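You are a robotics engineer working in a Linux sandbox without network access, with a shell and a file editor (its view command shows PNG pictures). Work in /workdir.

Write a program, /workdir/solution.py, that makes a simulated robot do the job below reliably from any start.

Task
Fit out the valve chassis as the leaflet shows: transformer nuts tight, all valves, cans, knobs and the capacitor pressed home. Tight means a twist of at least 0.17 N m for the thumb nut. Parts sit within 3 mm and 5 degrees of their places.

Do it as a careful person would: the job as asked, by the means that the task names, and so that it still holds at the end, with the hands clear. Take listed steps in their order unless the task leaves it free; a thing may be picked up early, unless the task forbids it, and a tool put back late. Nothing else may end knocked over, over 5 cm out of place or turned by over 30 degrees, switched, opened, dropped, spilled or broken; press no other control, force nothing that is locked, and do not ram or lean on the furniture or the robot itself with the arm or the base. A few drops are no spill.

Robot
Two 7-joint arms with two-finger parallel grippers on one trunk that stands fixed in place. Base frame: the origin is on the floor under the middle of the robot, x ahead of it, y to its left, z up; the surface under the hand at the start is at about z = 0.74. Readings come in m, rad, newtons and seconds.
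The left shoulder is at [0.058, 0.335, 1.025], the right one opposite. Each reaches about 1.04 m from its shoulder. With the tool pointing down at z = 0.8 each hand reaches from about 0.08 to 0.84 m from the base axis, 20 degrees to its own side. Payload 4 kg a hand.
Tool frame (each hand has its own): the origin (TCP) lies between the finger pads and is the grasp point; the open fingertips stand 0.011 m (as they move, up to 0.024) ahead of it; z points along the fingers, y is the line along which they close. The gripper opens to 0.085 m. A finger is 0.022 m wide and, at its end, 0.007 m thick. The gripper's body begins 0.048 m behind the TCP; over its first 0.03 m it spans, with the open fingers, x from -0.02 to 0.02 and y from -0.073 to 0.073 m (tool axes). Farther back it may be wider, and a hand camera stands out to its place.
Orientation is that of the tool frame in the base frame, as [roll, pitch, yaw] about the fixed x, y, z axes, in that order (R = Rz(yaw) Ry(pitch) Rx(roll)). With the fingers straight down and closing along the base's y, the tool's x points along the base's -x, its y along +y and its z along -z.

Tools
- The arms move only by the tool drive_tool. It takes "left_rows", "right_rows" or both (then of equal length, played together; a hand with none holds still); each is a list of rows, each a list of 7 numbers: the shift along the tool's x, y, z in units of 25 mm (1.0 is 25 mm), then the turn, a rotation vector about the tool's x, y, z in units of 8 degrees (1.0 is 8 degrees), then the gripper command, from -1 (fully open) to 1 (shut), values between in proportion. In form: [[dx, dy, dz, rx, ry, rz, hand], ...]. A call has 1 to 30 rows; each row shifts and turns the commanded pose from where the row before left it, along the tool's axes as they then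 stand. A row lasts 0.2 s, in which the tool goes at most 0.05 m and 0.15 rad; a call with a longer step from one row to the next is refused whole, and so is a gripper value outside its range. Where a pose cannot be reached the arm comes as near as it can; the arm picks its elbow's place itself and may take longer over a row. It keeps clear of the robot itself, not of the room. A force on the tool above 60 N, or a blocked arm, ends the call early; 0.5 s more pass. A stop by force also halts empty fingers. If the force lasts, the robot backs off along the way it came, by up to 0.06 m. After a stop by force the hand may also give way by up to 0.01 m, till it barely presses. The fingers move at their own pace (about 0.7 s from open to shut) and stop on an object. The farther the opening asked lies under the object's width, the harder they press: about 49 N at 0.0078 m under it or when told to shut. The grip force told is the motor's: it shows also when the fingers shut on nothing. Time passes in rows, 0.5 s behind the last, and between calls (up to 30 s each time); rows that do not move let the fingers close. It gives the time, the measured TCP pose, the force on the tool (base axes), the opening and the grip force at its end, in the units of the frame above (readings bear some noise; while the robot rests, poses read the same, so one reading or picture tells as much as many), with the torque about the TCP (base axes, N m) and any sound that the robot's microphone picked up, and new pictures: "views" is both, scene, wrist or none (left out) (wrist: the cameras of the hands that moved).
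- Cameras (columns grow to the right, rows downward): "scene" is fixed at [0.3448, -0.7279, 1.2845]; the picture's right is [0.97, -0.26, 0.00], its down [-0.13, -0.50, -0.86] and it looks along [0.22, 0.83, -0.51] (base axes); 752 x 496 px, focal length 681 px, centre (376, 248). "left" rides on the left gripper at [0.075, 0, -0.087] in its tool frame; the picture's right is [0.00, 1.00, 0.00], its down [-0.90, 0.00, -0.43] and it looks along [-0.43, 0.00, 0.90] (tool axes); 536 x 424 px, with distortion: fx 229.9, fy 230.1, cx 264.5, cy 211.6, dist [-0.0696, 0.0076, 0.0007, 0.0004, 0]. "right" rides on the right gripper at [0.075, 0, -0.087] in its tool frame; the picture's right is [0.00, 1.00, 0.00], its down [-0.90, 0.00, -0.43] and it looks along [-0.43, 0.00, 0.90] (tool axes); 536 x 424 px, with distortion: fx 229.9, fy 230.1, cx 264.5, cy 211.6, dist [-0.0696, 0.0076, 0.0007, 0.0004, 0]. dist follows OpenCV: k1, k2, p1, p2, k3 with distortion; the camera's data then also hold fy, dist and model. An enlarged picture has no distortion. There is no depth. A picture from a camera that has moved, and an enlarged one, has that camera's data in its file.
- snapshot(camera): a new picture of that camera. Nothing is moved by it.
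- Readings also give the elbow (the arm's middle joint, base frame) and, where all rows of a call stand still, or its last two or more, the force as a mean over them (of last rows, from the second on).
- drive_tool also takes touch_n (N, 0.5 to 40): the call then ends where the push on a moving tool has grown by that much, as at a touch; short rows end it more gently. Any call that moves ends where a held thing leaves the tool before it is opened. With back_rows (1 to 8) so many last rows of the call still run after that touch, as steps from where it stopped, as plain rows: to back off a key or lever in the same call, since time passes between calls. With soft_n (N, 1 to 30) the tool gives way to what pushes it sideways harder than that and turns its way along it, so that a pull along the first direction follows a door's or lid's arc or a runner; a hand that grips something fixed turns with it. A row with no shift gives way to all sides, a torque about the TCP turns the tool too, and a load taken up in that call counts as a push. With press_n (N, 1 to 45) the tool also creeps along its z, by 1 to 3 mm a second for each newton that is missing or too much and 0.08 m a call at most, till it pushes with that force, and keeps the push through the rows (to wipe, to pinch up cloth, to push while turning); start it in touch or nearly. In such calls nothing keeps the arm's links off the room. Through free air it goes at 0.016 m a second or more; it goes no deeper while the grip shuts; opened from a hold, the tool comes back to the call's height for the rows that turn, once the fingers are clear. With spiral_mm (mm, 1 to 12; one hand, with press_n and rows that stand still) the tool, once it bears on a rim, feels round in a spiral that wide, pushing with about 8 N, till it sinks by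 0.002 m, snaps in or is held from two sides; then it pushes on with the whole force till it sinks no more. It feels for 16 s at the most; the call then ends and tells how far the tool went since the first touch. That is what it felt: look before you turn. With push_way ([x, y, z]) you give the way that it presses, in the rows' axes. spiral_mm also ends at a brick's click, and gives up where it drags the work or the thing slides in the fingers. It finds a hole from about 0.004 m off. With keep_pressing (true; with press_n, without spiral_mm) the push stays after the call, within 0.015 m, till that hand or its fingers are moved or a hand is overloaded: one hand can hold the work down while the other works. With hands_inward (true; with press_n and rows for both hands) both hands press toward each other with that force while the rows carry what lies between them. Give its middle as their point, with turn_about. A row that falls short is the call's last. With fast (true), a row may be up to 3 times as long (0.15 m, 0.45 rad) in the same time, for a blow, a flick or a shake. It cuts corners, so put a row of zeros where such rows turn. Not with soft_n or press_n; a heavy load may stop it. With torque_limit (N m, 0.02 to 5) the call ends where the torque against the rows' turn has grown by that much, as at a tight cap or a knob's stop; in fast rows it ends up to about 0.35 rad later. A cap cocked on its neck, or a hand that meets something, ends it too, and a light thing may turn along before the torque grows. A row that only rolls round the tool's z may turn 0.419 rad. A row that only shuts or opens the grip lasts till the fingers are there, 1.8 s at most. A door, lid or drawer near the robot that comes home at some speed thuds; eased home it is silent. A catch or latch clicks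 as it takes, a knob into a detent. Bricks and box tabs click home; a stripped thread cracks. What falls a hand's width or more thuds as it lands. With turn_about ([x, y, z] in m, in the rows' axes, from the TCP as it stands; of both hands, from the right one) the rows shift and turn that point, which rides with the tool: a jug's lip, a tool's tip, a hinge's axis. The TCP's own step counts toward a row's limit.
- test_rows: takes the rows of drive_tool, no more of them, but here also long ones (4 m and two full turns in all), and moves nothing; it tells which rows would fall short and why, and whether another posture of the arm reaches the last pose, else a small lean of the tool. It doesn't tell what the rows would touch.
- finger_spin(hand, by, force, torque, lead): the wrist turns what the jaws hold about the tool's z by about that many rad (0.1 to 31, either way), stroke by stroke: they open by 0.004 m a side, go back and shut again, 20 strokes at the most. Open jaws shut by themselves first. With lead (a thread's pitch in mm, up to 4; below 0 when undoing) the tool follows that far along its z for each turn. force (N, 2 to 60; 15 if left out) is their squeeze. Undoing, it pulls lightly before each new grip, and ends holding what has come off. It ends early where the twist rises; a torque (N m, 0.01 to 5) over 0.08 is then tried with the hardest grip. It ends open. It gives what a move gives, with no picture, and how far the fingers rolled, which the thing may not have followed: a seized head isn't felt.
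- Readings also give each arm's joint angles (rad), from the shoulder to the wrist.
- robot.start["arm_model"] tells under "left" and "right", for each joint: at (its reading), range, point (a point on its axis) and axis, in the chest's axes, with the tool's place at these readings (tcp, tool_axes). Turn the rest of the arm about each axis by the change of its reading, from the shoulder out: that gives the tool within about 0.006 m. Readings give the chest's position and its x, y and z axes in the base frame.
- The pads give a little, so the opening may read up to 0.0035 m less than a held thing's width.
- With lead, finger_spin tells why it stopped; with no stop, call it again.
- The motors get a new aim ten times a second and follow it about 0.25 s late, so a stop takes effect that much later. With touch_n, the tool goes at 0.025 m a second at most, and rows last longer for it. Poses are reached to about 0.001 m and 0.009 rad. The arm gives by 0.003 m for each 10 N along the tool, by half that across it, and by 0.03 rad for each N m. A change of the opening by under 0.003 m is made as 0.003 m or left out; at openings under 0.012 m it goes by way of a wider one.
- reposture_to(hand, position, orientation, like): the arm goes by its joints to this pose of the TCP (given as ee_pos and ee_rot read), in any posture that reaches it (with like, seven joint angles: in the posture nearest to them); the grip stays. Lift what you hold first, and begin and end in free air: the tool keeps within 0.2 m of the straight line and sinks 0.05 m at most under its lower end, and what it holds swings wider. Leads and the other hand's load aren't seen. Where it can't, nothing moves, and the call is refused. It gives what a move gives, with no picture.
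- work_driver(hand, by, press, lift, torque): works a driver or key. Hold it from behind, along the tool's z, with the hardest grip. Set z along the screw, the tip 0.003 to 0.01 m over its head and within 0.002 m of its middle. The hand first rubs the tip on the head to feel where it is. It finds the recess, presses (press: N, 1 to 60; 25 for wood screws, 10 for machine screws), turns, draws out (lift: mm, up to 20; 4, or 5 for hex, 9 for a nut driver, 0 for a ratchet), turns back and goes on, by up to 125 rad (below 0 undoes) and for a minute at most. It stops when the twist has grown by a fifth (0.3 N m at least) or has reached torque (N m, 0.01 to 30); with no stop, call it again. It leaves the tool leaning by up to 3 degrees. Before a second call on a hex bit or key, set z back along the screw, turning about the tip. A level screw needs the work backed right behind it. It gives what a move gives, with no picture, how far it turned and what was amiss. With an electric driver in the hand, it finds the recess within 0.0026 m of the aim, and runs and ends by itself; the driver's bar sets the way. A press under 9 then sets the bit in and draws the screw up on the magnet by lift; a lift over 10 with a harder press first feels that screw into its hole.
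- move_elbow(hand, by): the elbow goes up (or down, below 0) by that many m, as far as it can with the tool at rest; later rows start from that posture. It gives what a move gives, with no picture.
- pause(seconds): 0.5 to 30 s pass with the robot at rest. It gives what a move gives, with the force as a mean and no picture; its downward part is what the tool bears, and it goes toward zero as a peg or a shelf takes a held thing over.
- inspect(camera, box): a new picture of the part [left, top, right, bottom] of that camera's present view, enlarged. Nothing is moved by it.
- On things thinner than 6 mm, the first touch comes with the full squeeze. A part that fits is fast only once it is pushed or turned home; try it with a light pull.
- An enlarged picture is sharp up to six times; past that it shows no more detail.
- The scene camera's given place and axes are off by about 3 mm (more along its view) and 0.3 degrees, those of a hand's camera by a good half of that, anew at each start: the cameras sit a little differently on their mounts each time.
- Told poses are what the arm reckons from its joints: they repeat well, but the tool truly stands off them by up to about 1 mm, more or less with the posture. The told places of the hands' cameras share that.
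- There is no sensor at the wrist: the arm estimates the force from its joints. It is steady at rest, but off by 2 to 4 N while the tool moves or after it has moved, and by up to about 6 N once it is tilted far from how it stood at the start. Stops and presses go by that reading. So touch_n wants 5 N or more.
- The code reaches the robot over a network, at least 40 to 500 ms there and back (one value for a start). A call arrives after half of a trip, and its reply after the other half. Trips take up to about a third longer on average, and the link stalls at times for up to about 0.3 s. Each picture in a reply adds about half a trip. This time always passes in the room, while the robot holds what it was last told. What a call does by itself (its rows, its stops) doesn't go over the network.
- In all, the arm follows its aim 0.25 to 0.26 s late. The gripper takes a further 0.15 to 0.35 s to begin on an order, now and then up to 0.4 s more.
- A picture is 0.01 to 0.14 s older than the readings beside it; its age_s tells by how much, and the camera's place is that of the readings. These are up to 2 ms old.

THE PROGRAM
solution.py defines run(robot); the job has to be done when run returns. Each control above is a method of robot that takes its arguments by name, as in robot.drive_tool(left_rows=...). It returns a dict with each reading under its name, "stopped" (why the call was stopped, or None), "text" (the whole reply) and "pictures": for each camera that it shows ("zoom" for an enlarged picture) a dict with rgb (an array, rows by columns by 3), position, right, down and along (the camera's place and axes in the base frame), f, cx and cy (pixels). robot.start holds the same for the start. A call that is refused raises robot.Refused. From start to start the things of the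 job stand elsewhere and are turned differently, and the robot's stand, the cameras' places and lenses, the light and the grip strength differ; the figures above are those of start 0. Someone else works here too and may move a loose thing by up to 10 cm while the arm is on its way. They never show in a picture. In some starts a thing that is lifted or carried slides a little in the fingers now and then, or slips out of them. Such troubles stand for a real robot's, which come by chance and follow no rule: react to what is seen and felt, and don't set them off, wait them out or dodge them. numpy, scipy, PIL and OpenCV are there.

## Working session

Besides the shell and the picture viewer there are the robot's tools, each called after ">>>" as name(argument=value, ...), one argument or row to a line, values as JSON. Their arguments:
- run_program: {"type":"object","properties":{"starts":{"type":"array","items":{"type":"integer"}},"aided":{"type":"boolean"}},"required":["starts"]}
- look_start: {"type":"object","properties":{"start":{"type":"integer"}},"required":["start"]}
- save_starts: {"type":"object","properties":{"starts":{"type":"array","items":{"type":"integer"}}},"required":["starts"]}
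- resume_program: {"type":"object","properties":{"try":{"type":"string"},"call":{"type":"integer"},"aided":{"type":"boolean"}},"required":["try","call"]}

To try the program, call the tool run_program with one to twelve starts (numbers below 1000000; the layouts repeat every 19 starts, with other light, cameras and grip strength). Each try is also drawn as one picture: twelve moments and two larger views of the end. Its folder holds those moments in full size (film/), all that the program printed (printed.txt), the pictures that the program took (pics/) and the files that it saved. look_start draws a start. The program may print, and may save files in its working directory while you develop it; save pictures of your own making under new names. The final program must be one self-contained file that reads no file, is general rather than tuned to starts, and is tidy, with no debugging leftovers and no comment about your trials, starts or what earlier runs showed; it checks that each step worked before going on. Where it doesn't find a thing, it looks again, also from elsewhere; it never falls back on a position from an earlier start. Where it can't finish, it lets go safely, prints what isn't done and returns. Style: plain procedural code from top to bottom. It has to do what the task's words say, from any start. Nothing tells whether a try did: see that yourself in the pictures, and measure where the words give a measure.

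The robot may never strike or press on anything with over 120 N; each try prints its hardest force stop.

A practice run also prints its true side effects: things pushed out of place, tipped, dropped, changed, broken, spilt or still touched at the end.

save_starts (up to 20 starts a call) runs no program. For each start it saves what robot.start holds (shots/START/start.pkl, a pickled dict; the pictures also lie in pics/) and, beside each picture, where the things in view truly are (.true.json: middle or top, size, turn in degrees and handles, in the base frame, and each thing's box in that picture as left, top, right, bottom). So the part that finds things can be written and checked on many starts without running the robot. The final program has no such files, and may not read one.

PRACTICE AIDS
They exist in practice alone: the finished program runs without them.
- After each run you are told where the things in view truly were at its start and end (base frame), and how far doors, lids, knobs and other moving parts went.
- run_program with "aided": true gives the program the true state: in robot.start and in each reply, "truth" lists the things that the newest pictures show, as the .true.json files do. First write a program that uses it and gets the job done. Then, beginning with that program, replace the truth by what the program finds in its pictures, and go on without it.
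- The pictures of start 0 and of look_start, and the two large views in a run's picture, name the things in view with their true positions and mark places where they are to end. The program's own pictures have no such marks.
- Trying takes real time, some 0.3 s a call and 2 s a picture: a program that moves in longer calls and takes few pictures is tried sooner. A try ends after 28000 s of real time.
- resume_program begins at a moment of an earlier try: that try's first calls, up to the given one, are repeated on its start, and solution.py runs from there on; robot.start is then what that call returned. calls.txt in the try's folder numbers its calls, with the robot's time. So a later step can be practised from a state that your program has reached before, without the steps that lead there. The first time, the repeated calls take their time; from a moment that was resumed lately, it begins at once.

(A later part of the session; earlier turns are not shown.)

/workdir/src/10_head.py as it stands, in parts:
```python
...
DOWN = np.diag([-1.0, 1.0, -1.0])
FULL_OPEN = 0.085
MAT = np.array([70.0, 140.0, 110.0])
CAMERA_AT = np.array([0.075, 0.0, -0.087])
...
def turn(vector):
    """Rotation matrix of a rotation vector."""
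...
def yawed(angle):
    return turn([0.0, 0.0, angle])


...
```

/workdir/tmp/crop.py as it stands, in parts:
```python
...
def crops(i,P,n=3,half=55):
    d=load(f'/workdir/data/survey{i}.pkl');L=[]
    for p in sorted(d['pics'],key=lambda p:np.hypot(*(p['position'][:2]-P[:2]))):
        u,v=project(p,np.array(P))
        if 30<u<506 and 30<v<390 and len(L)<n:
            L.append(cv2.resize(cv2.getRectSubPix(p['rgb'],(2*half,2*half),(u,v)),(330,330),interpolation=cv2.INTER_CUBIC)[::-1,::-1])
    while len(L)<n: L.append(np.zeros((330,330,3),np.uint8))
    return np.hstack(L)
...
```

View /workdir/tmp/m.png

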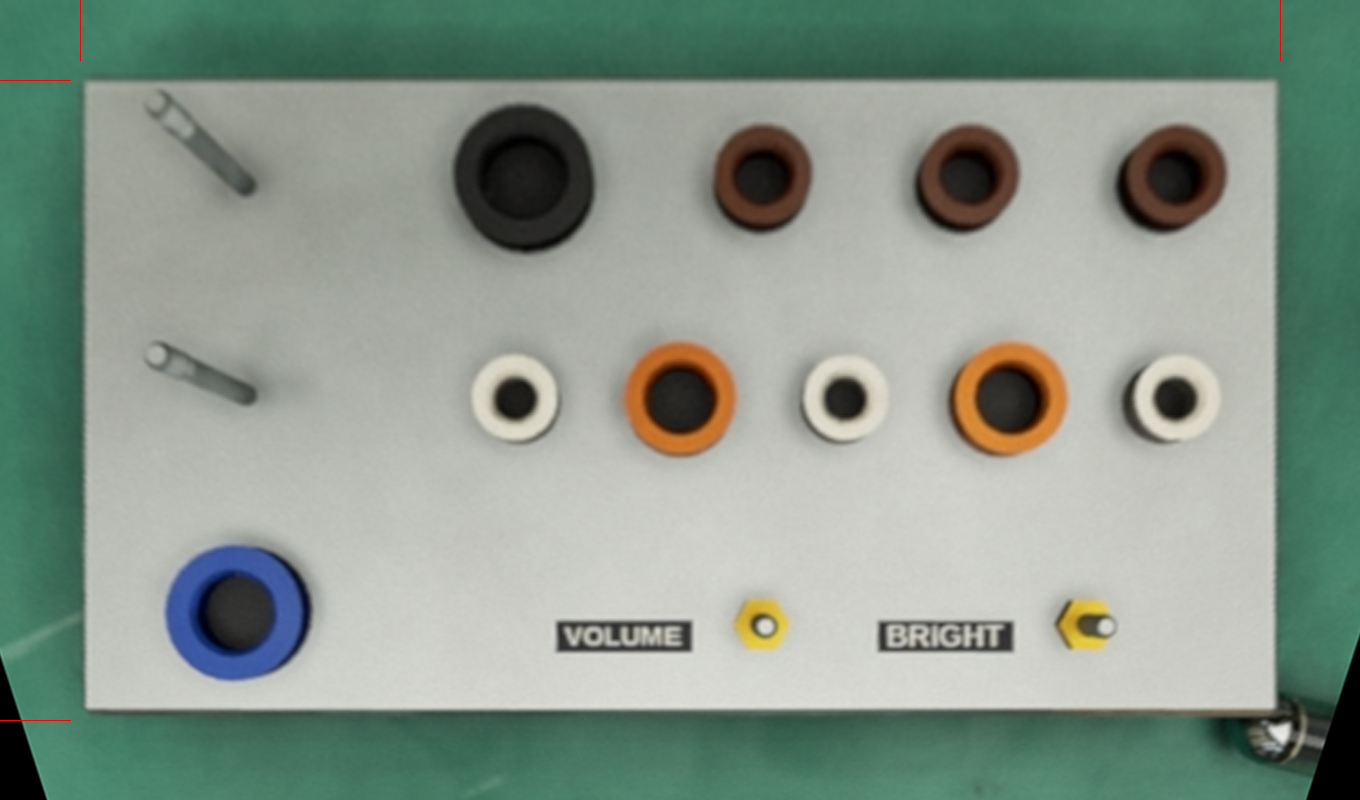

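```bash
cd /workdir
python3 - <<'E'
s=open('/workdir/src/10_head.py').read()
s=s.replace('FULL_OPEN = 0.085\n','TABLE = 0.74\nFULL_OPEN = 0.085\n')
open('/workdir/src/10_head.py','w').write(s)
E
cat > src/15_models.py <<'E'

# ---------------------------------------------------------------- what the things look like (mm, RGB)

def features(rgb):
    """Colours as two hue values and a brightness, all zero on the bench mat."""
    def raw(colour):
        red, green, blue = np.moveaxis(np.asarray(colour, np.float32), -1, 0)
        total = red + green + blue + 30
        return np.stack([10 * (red - green) / total, 10 * (blue - green) / total, 1.4 * np.log(total)], -1)
    return raw(rgb) - raw(MAT)


def band(low, high, radius, colour, at=(0, 0), taper=1.0, behind=False):
    """A round piece of a shape, from `low` to `high` along the shape's axis."""
    angles = np.arange(12) * np.pi / 6
    return prism(low, high, 1.02 * radius * np.column_stack([np.cos(angles), np.sin(angles)]), colour, at, taper, behind)


def block(low, high, size, colour, at=(0, 0)):
    corners = np.tile([[1, 1], [-1, 1], [-1, -1], [1, -1]], (3, 1))
    return prism(low, high, corners * size / 2, colour, at, 1.0, False)


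def prism(low, high, outline, colour, at, taper, behind):
    points = np.vstack([np.column_stack([outline + at, [low] * 12]), np.column_stack([outline * taper + at, [high] * 12])])
    return points, [*features(colour).tolist(), 1.0], behind


def shape(pieces, length, radius=0.0, count=0, pins=0.0):
    """A kind of thing. Its frame lies at the middle of its length, with z from its base to its top."""
    points = (np.array([piece[0] for piece in pieces]) - [0, 0, length / 2]) / 1000
    return SimpleNamespace(points=points, colours=[piece[1] for piece in pieces],
                           behind=np.array([piece[2] for piece in pieces]),
                           length=length / 1000, radius=radius / 1000, count=count, pins=pins / 1000)


def valve(length, radius, count, pins, base, base_colour, micas):
    glass, core, dome = (38, 68, 56), (66, 72, 70), length - radius
    return shape([band(base, dome, radius, glass, behind=True), band(dome, length, radius, glass, taper=0.5, behind=True),
                  band(0, 6.5, pins, (105, 135, 120)), band(6.5, base, radius, base_colour),
                  band(base, micas[0], 0.7 * radius, core), band(micas[0], micas[0] + 1, 0.87 * radius, (125, 130, 110)),
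                  band(micas[0] + 1, micas[1], 0.7 * radius, core), band(micas[1], micas[1] + 1, 0.87 * radius, (125, 130, 110)),
                  band(micas[1] + 1, dome, 0.7 * radius, core), band(dome, length - 1.5, 0.82 * radius, (85, 95, 98), taper=0.5)],
                 length, radius, count, pins)


def rack(size, holes):
    return shape([block(0, 15, size, (100, 85, 45)), block(15, 15.1, size, (225, 190, 120)),
                  *[band(15.1, 15.2, radius, (85, 65, 45), (x, y)) for x, y, radius in holes]], 15)


BLACK, YELLOW, CREAM, STEEL = (30, 32, 32), (225, 185, 45), (225, 222, 200), (135, 140, 140)
PLATE, RING_TOP, PLATE_SIZE = 45, 54, (298, 158)
STUDS, SHAFTS, LABELS = ((-108, 0), (-108, 52)), ((20, -57), (100, -57)), ((-14, -60), (66.5, -60))
SOCKETS = {"capacitor": (16.4, 10.6, (60, 85, 195), [(-108, -54)]),
           "large valve": (16.9, 11.2, (55, 55, 58), [(-38, 52)]),
           "tall valve": (11.9, 7.8, (110, 70, 62), [(20, 52), (70, 52), (120, 52)]),
           "small valve": (10.2, 5.3, (230, 228, 220), [(-40, -2), (40, -2), (120, -2)]),
           "coil can": (13.4, 9.2, (225, 125, 50), [(0, -2), (80, -2)])}
RINGS = [(at, outer, inner, colour) for outer, inner, colour, places in SOCKETS.values() for at in places]
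RACK_HOLES = {"small rack": [(-65, 0, 8), (-5, 0, 8), (60, 0, 9.5)],
              "large rack": [(-55, 30, 5.5), (0, 30, 5.5), (55, 30, 5.5), (-85, -30, 10), (-25, -30, 6.8), (30, -30, 6.8), (85, -30, 6.8)]}
SIZES = {"chassis": (300, 160), "small rack": (190, 60), "large rack": (230, 120), "transformer": (52, 72)}
SHAPES = {
    "chassis": shape([block(0, PLATE, SIZES["chassis"], (50, 75, 65)), block(PLATE, PLATE + 0.1, PLATE_SIZE, (205, 208, 212)),
                      *[block(PLATE + 0.1, PLATE + 0.2, (34, 8), (100, 100, 100), at) for at in LABELS],
                      *[band(PLATE, RING_TOP, outer, colour, at) for at, outer, inner, colour in RINGS],
                      *[band(RING_TOP, RING_TOP + 0.1, inner, (48, 45, 45), at) for at, outer, inner, colour in RINGS],
                      *[band(PLATE, 91, 2.5, STEEL, at) for at in STUDS],
                      *[band(PLATE, 48, 6.5, YELLOW, at) for at in SHAFTS], *[band(48, 60.5, 3, STEEL, at) for at in SHAFTS]], 0),
    "small rack": rack(SIZES["small rack"], RACK_HOLES["small rack"]),
    "large rack": rack(SIZES["large rack"], RACK_HOLES["large rack"]),
    "transformer": shape([block(0.1, 35, SIZES["transformer"], (32, 50, 42)), block(35, 35.1, SIZES["transformer"], (58, 85, 72)),
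                          block(35.1, 37, (44, 24), (235, 195, 50)),
                          *[band(low, low + 0.1, 3.8, (12, 14, 12), (0, y)) for low in (0, 35.1) for y in (-26, 26)]], 37, 26, 1),
    "nut": shape([band(0.1, 13, 12.8, (95, 90, 30)), band(0, 0.1, 12.8, YELLOW), band(13, 13.1, 12.8, YELLOW),
                  band(-0.1, 0, 2.8, (40, 35, 15)), band(13.1, 13.2, 2.8, (40, 35, 15))], 13, 12.8, 2),
    "capacitor": shape([band(0, 6.5, 7, (72, 122, 100)), band(6.5, 64.5, 15.5, (40, 65, 160)), band(64.5, 65, 13, (95, 115, 115))],
                       65, 15.5, 1, 8),
    "large valve": valve(89, 15.5, 1, 9, 26, (78, 55, 50), (33, 73)),
    "tall valve": valve(73, 11, 3, 6, 10, (135, 155, 150), (15, 60)),
    "small valve": valve(51, 9.5, 3, 5, 10, (135, 155, 150), (14.5, 38.5)),
    "screening can": shape([band(0, 0.1, 11, (10, 12, 12)), band(0.1, 58, 13, (45, 46, 48)), band(58, 58.9, 7, (110, 125, 125)),
                            band(58.9, 59, 4, BLACK)], 59, 13, 3),
    "coil can": shape([band(0, 6.5, 6, (78, 122, 100)), band(6.5, 54.5, 13, (160, 88, 32)), band(54.5, 56, 3, BLACK)], 56, 13, 2, 7),
    "knob": shape([band(0, 0.1, 3.5, (60, 60, 50)), band(0.1, 16, 12.8, (150, 155, 125)), band(16, 16.9, 12, CREAM),
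                   band(16.9, 17, 8, (215, 165, 45))], 17, 12.8, 2),
}
PARTS = [kind for kind, model in SHAPES.items() if model.count]


def thing(kind, centre, axes):
    return SimpleNamespace(kind=kind, centre=np.array(centre, float), axes=axes, fit=0.0, gain=0.0)


def spot_on(item, x, y, z):
    """A point given in mm in a thing's frame."""
    return item.centre + item.axes @ np.array([x, y, z]) / 1000

E
cat > src/30_camera.py <<'E'

# ---------------------------------------------------------------- pictures

def project(view, points):
    local = (np.asarray(points) - view.position) @ view.axes
    return local[..., :2] / local[..., 2:] * view.focal + view.centre


def back_project(view, pixels, height):
    """Where the rays through these pixels meet a level plane."""
    pixels = np.asarray(pixels, float)
    rays = np.concatenate([(pixels - view.centre) / view.focal, np.ones(pixels.shape[:-1] + (1,))], -1) @ view.axes.T
    return view.position + rays * ((height - view.position[2]) / rays[..., 2:])


def remount(view, mount):
    """Set a view's camera by the measured error of its mount."""
    view.position = view.told_position + view.told_axes @ mount[:3]
    view.axes = view.told_axes @ turn(mount[3:])
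    return view


def make_view(picture, hand, mount):
    """A picture with its camera, its colours scaled so that the bench mat has a standard green."""
    rgb = picture["rgb"].astype(np.float32)
    sample = cv2.blur(rgb, (5, 5))[::4, ::4]
    red, green, blue = np.moveaxis(sample, -1, 0)
    mat = (green > 1.3 * red) & (green > blue) & (green > 40)
    if mat.mean() > 0.04:
        mat &= green >= np.median(green[mat])
        rgb = rgb * (MAT / np.median(sample[mat], axis=0)).astype(np.float32)
    told = np.column_stack([picture["right"], picture["down"], picture["along"]])
    view = SimpleNamespace(hand=hand, rgb=rgb, image=features(cv2.GaussianBlur(rgb, (0, 0), 0.7)), focal=picture["f"],
                           centre=np.array([picture["cx"], picture["cy"]]) - 0.5,
                           told_position=np.array(picture["position"]), told_axes=Rotation.from_matrix(told).as_matrix())
    return remount(view, mount)


def margin_in(view, points):
    """How many pixels inside the picture these points lie."""
    pixels = project(view, points)
    return np.minimum(pixels, np.array(view.image.shape[1::-1]) - 1 - pixels).min(-1)


def top_view(view, spot, half, scale):
    """The picture redrawn as if its camera looked straight down: at the height of `spot` it is a map of `scale` px/m."""
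    def lens(camera):
        return np.array([[camera.focal, 0, camera.centre[0]], [0, camera.focal, camera.centre[1]], [0, 0, 1]])

    size = 2 * np.round(np.broadcast_to(half, 2) * scale).astype(int) + 1
    top = SimpleNamespace(position=view.position, axes=np.diag([1.0, -1.0, -1.0]), focal=scale * (view.position[2] - spot[2]),
                          centre=size // 2 - (spot - view.position)[:2] * [scale, -scale])
    warp = lens(view) @ view.axes.T @ top.axes @ np.linalg.inv(lens(top))
    shrink = view.focal / top.focal
    source = cv2.GaussianBlur(view.image, (0, 0), 0.4 * shrink) if shrink > 1.5 else view.image
    flags = cv2.INTER_LINEAR | cv2.WARP_INVERSE_MAP
    top.image = cv2.warpPerspective(source, warp, tuple(size.tolist()), flags=flags)
    top.seen = cv2.warpPerspective(np.ones(source.shape[:2], np.float32), warp, tuple(size.tolist()), flags=flags) > 0.99
    return top


def draw(view, canvas, item):
    """Paint a thing as the camera would see it; the fourth channel marks its outline."""
    model = SHAPES[item.kind]
    pixels = np.round(8 * project(view, item.centre + model.points @ item.axes.T)).astype(np.int32)
    eye = (view.position - item.centre) @ item.axes[:, 2]
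    distance = np.maximum(model.points[:, 0, 2] - eye, eye - model.points[:, -1, 2])
    for i in np.argsort(-distance - model.behind, kind="stable"):
        cv2.fillConvexPoly(canvas, cv2.convexHull(pixels[i]), model.colours[i], shift=3)


def render(view, items):
    """What a top view would show of these things on the bare mat."""
    rows, columns = view.image.shape[:2]
    fine = SimpleNamespace(position=view.position, axes=view.axes, focal=2 * view.focal, centre=2 * view.centre + 0.5)
    canvas = np.zeros((2 * rows, 2 * columns, 4), np.float32)
    for item in sorted(items, key=lambda item: (item.kind in PARTS, -np.linalg.norm(item.centre - view.position))):
        draw(fine, canvas, item)
    return cv2.resize(canvas, (columns, rows), interpolation=cv2.INTER_AREA)


def template(view, item):
    """A thing alone as a top view would show it, and the pixel of that small picture's corner."""
    pixels = project(view, item.centre + SHAPES[item.kind].points.reshape(-1, 3) @ item.axes.T)
    corner = np.floor(pixels.min(0)).astype(int)
    columns, rows = np.ceil(pixels.max(0)).astype(int) - corner + 1
    window = SimpleNamespace(position=view.position, axes=view.axes, focal=view.focal, centre=view.centre - corner,
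                             image=np.empty((rows, columns)))
    return render(window, [item]), corner


def set_background(top, items):
    """Prepare a top view for matching, given the things already known to be there."""
    top.known = render(top, items)[..., :3]
    image = np.where(top.seen[..., None], top.image, top.known)
    top.rest = ((image - top.known) ** 2).sum(-1)
    top.stack = np.dstack([2 * image, top.rest - (image ** 2).sum(-1)])
    return top


def match(top, item, reach):
    """Slide a thing by up to `reach` to where it explains most of a top view. Its fit is 1 at best and 0 at useless."""
    picture, corner = template(top, item)
    rows, columns = picture.shape[:2]
    span = int(np.ceil(reach * top.focal / (top.position[2] - item.centre[2])))
    low = np.maximum(corner - span, 0)
    window = top.stack[low[1]:max(corner[1] + rows + span, 0), low[0]:max(corner[0] + columns + span, 0)]
    found = thing(item.kind, item.centre, item.axes)
    if window.shape[0] < rows + 2 or window.shape[1] < columns + 2:
        return found
    gains = cv2.matchTemplate(window, picture, cv2.TM_CCORR) - (picture[..., :3] ** 2).sum()
    y, x = np.add(np.unravel_index(gains[1:-1, 1:-1].argmax(), np.subtract(gains.shape, 2)), 1)
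    fraction = [np.clip((a - c) / min(2 * (a - 2 * b + c), -1e-6), -0.5, 0.5) for a, b, c in (gains[y, x - 1:x + 2], gains[y - 1:y + 2, x])]
    left, upper = low + (x, y)
    contrast = picture[..., :3] - top.known[upper:upper + rows, left:left + columns] * picture[..., 3:]
    found.centre = back_project(top, project(top, item.centre) + low + (x, y) + fraction - corner, item.centre[2])
    found.fit = float(gains[y, x] / ((contrast ** 2).sum() + 1e-6))
    found.gain = float(gains[y, x]) * ((top.position[2] - item.centre[2]) / top.focal * 1000) ** 2
    return found

E
cat > tmp/dev.py <<'E'
import sys,pickle,glob,time
import numpy as np
for f in sorted(glob.glob('/workdir/src/*.py')): exec(compile(open(f).read(),f,'exec'))
np.set_printoptions(suppress=True,linewidth=200,precision=4)
def load(f): return pickle.load(open(f,'rb'))
def survey_views(i):
    d=load(f'/workdir/data/survey{i}.pkl')
    return [make_view(p,p['hand'],np.zeros(6)) for p in d['pics']],d['truth']
def unfeat(F):
    F=F[...,:3]+np.array([10*(70-140)/350,10*(110-140)/350,1.4*np.log(350)])
    tot=np.exp(F[...,2]/1.4);a=F[...,0]*tot/10;b=F[...,1]*tot/10;g=(tot-30-a-b)/3
    return np.clip(np.stack([g+a,g,g+b],-1),0,255).astype(np.uint8)
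def show(im,f='/workdir/tmp/m.png'): cv2.imwrite(f,np.ascontiguousarray(im[:,:,::-1]))
def grid(L,n):
    h=max(a.shape[0] for a in L);w=max(a.shape[1] for a in L);o=np.zeros((h*((len(L)+n-1)//n),w*n,3),np.uint8)
    for i,a in enumerate(L): o[i//n*h:i//n*h+a.shape[0],i%n*w:i%n*w+a.shape[1]]=a
    return o
E
cat > tmp/q.py <<'E'
exec(open('/workdir/tmp/dev.py').read())
V,T=survey_views(2)
ch=thing('chassis',[.59,.1,.74],yawed(-np.pi/2))
lie=lambda a:yawed(np.radians(a))@turn([0,np.pi/2,0])
items=[ch,thing('large rack',[.6,-.21,.7475],yawed(np.pi/2)),thing('small rack',[.57,.405,.7475],yawed(-np.pi/2)),thing('transformer',[.681,.383,.7585],yawed(np.radians(-94))),
thing('capacitor',[.734,.177,.7555],lie(212)),thing('small valve',[.717,.057,.7495],lie(175)),thing('tall valve',[.719,-.041,.751],lie(165)),thing('large valve',[.404,.023,.7555],lie(228)),thing('coil can',[.458,.171,.753],lie(-93)),thing('nut',[.424,.297,.7465],np.eye(3)),thing('knob',[.547,.592,.7485],np.eye(3)),thing('screening can',[.81,-.137,.753],lie(-41))]
L=[]
for spot in ([.62,.0,.752],[.56,.42,.752],[.45,.1,.752],[.68,-.15,.752]):
    spot=np.array(spot);v=min(V,key=lambda v:np.linalg.norm(v.position-spot))
    t=top_view(v,spot,.19,1000);set_background(t,items);L+=[unfeat(t.image),unfeat(t.known)]
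    for it in items:
        if np.linalg.norm(it.centre-spot)<.15 and it.kind in PARTS:
            t0=time.time();m=match(set_background(t,[i for i in items if i is not it]),it,.01);print(it.kind,(m.centre-it.centre)*1000,m.fit,m.gain,time.time()-t0)
show(grid(L,4))
E
python3 tmp/q.py
```

```text
small valve [2.0908 1.5369 0.    ] 0.49111220240592957 1438.841397116549 0.020574569702148438
tall valve [2.0451 1.0255 0.    ] 0.5145382285118103 2526.79122701938 0.017313480377197266
transformer [1.6103 1.1289 0.    ] 0.7309439778327942 14850.588065553606 0.016697406768798828
large valve [2.9796 1.1795 0.    ] 0.3351137638092041 4533.351403717067 0.017457962036132812
coil can [2.1102 0.8909 0.    ] 0.551941454410553 14463.349000612325 0.018059730529785156
tall valve [ 6.6204 -2.1162  0.    ] -0.5491119027137756 -2966.298311631659 0.016232967376708984
screening can [0.2941 1.3013 0.    ] 0.503862738609314 5284.311504485827 0.020123004913330078
```

View /workdir/tmp/m.png

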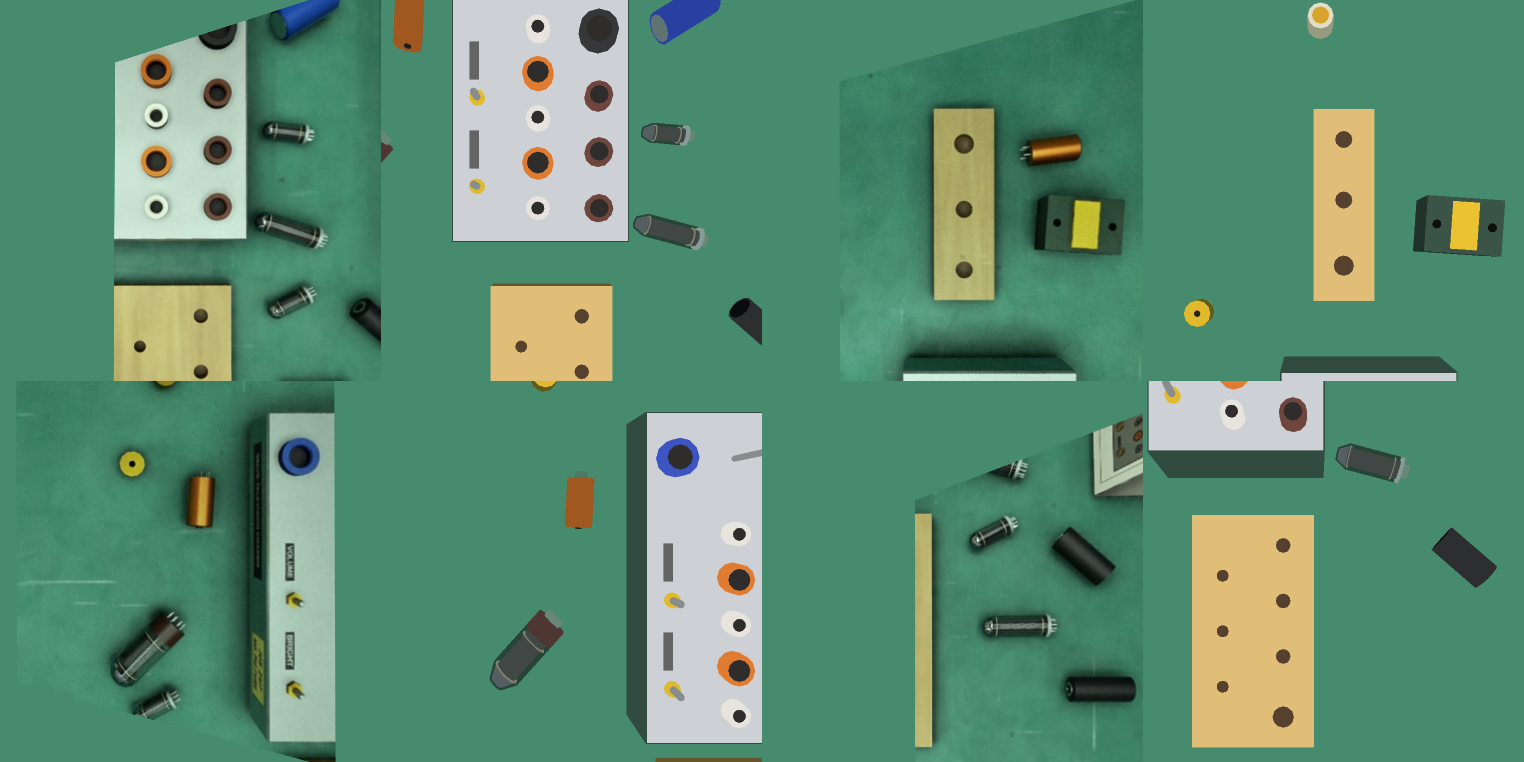

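```bash
cd /workdir && ls && cat build.sh && cat src/10_head.py src/15_models.py
```

```text
__pycache__
build.sh
data
exp
pics
runs
shots
solution.py
src
start0
tmp
#!/bin/bash
cd /workdir
if [ -n "$1" ]; then cat $(ls src/*.py | grep -v 90_run) "$@" > solution.py; else cat src/*.py > solution.py; fi
python3 -m py_compile solution.py
"""Fit out the valve chassis in the leaflet's order."""
from types import SimpleNamespace

import cv2
import numpy as np
from scipy.ndimage import map_coordinates
from scipy.optimize import least_squares
from scipy.spatial.transform import Rotation

HANDS = ("left", "right")
OTHER = {"left": "right", "right": "left"}
SIDE = {"left": 1.0, "right": -1.0}
UP = np.array([0.0, 0.0, 1.0])
DOWN = np.diag([-1.0, 1.0, -1.0])
TABLE = 0.74
FULL_OPEN = 0.085
MAT = np.array([70.0, 140.0, 110.0])
CAMERA_AT = np.array([0.075, 0.0, -0.087])
UPPER_ARM, FOREARM, WRIST_BACK = 0.4208, 0.3143, 0.3095
MAX_STRETCH = 0.728


class Trouble(Exception):
    """A step did not work out as it should."""


# ---------------------------------------------------------------- geometry

def unit(v):
    v = np.asarray(v, float)
    return v / np.linalg.norm(v)


def turn(vector):
    """Rotation matrix of a rotation vector."""
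    x, y, z = vector
    angle = np.sqrt(x * x + y * y + z * z)
    if angle < 1e-12:
        return np.eye(3)
    k = np.array([[0, -z, y], [z, 0, -x], [-y, x, 0]]) / angle
    return np.eye(3) + np.sin(angle) * k + (1 - np.cos(angle)) * k @ k


def turn_vector(matrix):
    return Rotation.from_matrix(matrix).as_rotvec()


def yawed(angle):
    return turn([0.0, 0.0, angle])


def heading(angle):
    return np.array([np.cos(angle), np.sin(angle), 0.0])


def wrapped(angle):
    return (angle + np.pi) % (2 * np.pi) - np.pi


def swing(a, b):
    """Rotation vector of the shortest turn from direction a to direction b."""
    axis = np.cross(a, b)
    size = np.linalg.norm(axis)
    return axis * (np.arctan2(size, a @ b) / size) if size > 1e-9 else np.zeros(3)


def tool_axes(camera_side, pointing):
    """Tool orientation with the fingers along `pointing` and the camera toward `camera_side`."""
    z = unit(pointing)
    x = unit(camera_side - z * (camera_side @ z))
    return np.column_stack([x, np.cross(z, x), z])


def tip_ahead(opening):
    """How far the fingertips stand ahead of the TCP at this opening."""
    return np.sqrt(0.0575 ** 2 - (opening / 2 - 0.0057) ** 2) - 0.033


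# ---------------------------------------------------------------- what the things look like (mm, RGB)

def features(rgb):
    """Colours as two hue values and a brightness, all zero on the bench mat."""
    def raw(colour):
        red, green, blue = np.moveaxis(np.asarray(colour, np.float32), -1, 0)
        total = red + green + blue + 30
        return np.stack([10 * (red - green) / total, 10 * (blue - green) / total, 1.4 * np.log(total)], -1)
    return raw(rgb) - raw(MAT)


def band(low, high, radius, colour, at=(0, 0), taper=1.0, behind=False):
    """A round piece of a shape, from `low` to `high` along the shape's axis."""
    angles = np.arange(12) * np.pi / 6
    return prism(low, high, 1.02 * radius * np.column_stack([np.cos(angles), np.sin(angles)]), colour, at, taper, behind)


def block(low, high, size, colour, at=(0, 0)):
    corners = np.tile([[1, 1], [-1, 1], [-1, -1], [1, -1]], (3, 1))
    return prism(low, high, corners * size / 2, colour, at, 1.0, False)


def prism(low, high, outline, colour, at, taper, behind):
    points = np.vstack([np.column_stack([outline + at, [low] * 12]), np.column_stack([outline * taper + at, [high] * 12])])
    return points, [*features(colour).tolist(), 1.0], behind


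def shape(pieces, length, radius=0.0, count=0, pins=0.0):
    """A kind of thing. Its frame lies at the middle of its length, with z from its base to its top."""
    points = (np.array([piece[0] for piece in pieces]) - [0, 0, length / 2]) / 1000
    return SimpleNamespace(points=points, colours=[piece[1] for piece in pieces],
                           behind=np.array([piece[2] for piece in pieces]),
                           length=length / 1000, radius=radius / 1000, count=count, pins=pins / 1000)


def valve(length, radius, count, pins, base, base_colour, micas):
    glass, core, dome = (38, 68, 56), (66, 72, 70), length - radius
    return shape([band(base, dome, radius, glass, behind=True), band(dome, length, radius, glass, taper=0.5, behind=True),
                  band(0, 6.5, pins, (105, 135, 120)), band(6.5, base, radius, base_colour),
                  band(base, micas[0], 0.7 * radius, core), band(micas[0], micas[0] + 1, 0.87 * radius, (125, 130, 110)),
                  band(micas[0] + 1, micas[1], 0.7 * radius, core), band(micas[1], micas[1] + 1, 0.87 * radius, (125, 130, 110)),
                  band(micas[1] + 1, dome, 0.7 * radius, core), band(dome, length - 1.5, 0.82 * radius, (85, 95, 98), taper=0.5)],
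                 length, radius, count, pins)


def rack(size, holes):
    return shape([block(0, 15, size, (100, 85, 45)), block(15, 15.1, size, (225, 190, 120)),
                  *[band(15.1, 15.2, radius, (85, 65, 45), (x, y)) for x, y, radius in holes]], 15)


BLACK, YELLOW, CREAM, STEEL = (30, 32, 32), (225, 185, 45), (225, 222, 200), (135, 140, 140)
PLATE, RING_TOP, PLATE_SIZE = 45, 54, (298, 158)
STUDS, SHAFTS, LABELS = ((-108, 0), (-108, 52)), ((20, -57), (100, -57)), ((-14, -60), (66.5, -60))
SOCKETS = {"capacitor": (16.4, 10.6, (60, 85, 195), [(-108, -54)]),
           "large valve": (16.9, 11.2, (55, 55, 58), [(-38, 52)]),
           "tall valve": (11.9, 7.8, (110, 70, 62), [(20, 52), (70, 52), (120, 52)]),
           "small valve": (10.2, 5.3, (230, 228, 220), [(-40, -2), (40, -2), (120, -2)]),
           "coil can": (13.4, 9.2, (225, 125, 50), [(0, -2), (80, -2)])}
RINGS = [(at, outer, inner, colour) for outer, inner, colour, places in SOCKETS.values() for at in places]
RACK_HOLES = {"small rack": [(-65, 0, 8), (-5, 0, 8), (60, 0, 9.5)],
              "large rack": [(-55, 30, 5.5), (0, 30, 5.5), (55, 30, 5.5), (-85, -30, 10), (-25, -30, 6.8), (30, -30, 6.8), (85, -30, 6.8)]}
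SIZES = {"chassis": (300, 160), "small rack": (190, 60), "large rack": (230, 120), "transformer": (52, 72)}
SHAPES = {
    "chassis": shape([block(0, PLATE, SIZES["chassis"], (50, 75, 65)), block(PLATE, PLATE + 0.1, PLATE_SIZE, (205, 208, 212)),
                      *[block(PLATE + 0.1, PLATE + 0.2, (34, 8), (100, 100, 100), at) for at in LABELS],
                      *[band(PLATE, RING_TOP, outer, colour, at) for at, outer, inner, colour in RINGS],
                      *[band(RING_TOP, RING_TOP + 0.1, inner, (48, 45, 45), at) for at, outer, inner, colour in RINGS],
                      *[band(PLATE, 91, 2.5, STEEL, at) for at in STUDS],
                      *[band(PLATE, 48, 6.5, YELLOW, at) for at in SHAFTS], *[band(48, 60.5, 3, STEEL, at) for at in SHAFTS]], 0),
    "small rack": rack(SIZES["small rack"], RACK_HOLES["small rack"]),
    "large rack": rack(SIZES["large rack"], RACK_HOLES["large rack"]),
    "transformer": shape([block(0.1, 35, SIZES["transformer"], (32, 50, 42)), block(35, 35.1, SIZES["transformer"], (58, 85, 72)),
                          block(35.1, 37, (44, 24), (235, 195, 50)),
                          *[band(low, low + 0.1, 3.8, (12, 14, 12), (0, y)) for low in (0, 35.1) for y in (-26, 26)]], 37, 26, 1),
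    "nut": shape([band(0.1, 13, 12.8, (95, 90, 30)), band(0, 0.1, 12.8, YELLOW), band(13, 13.1, 12.8, YELLOW),
                  band(-0.1, 0, 2.8, (40, 35, 15)), band(13.1, 13.2, 2.8, (40, 35, 15))], 13, 12.8, 2),
    "capacitor": shape([band(0, 6.5, 7, (72, 122, 100)), band(6.5, 64.5, 15.5, (40, 65, 160)), band(64.5, 65, 13, (95, 115, 115))],
                       65, 15.5, 1, 8),
    "large valve": valve(89, 15.5, 1, 9, 26, (78, 55, 50), (33, 73)),
    "tall valve": valve(73, 11, 3, 6, 10, (135, 155, 150), (15, 60)),
    "small valve": valve(51, 9.5, 3, 5, 10, (135, 155, 150), (14.5, 38.5)),
    "screening can": shape([band(0, 0.1, 11, (10, 12, 12)), band(0.1, 58, 13, (45, 46, 48)), band(58, 58.9, 7, (110, 125, 125)),
                            band(58.9, 59, 4, BLACK)], 59, 13, 3),
    "coil can": shape([band(0, 6.5, 6, (78, 122, 100)), band(6.5, 54.5, 13, (160, 88, 32)), band(54.5, 56, 3, BLACK)], 56, 13, 2, 7),
    "knob": shape([band(0, 0.1, 3.5, (60, 60, 50)), band(0.1, 16, 12.8, (150, 155, 125)), band(16, 16.9, 12, CREAM),
                   band(16.9, 17, 8, (215, 165, 45))], 17, 12.8, 2),
}
PARTS = [kind for kind, model in SHAPES.items() if model.count]


def thing(kind, centre, axes):
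    return SimpleNamespace(kind=kind, centre=np.array(centre, float), axes=axes, fit=0.0, gain=0.0)


def spot_on(item, x, y, z):
    """A point given in mm in a thing's frame."""
    return item.centre + item.axes @ np.array([x, y, z]) / 1000
```

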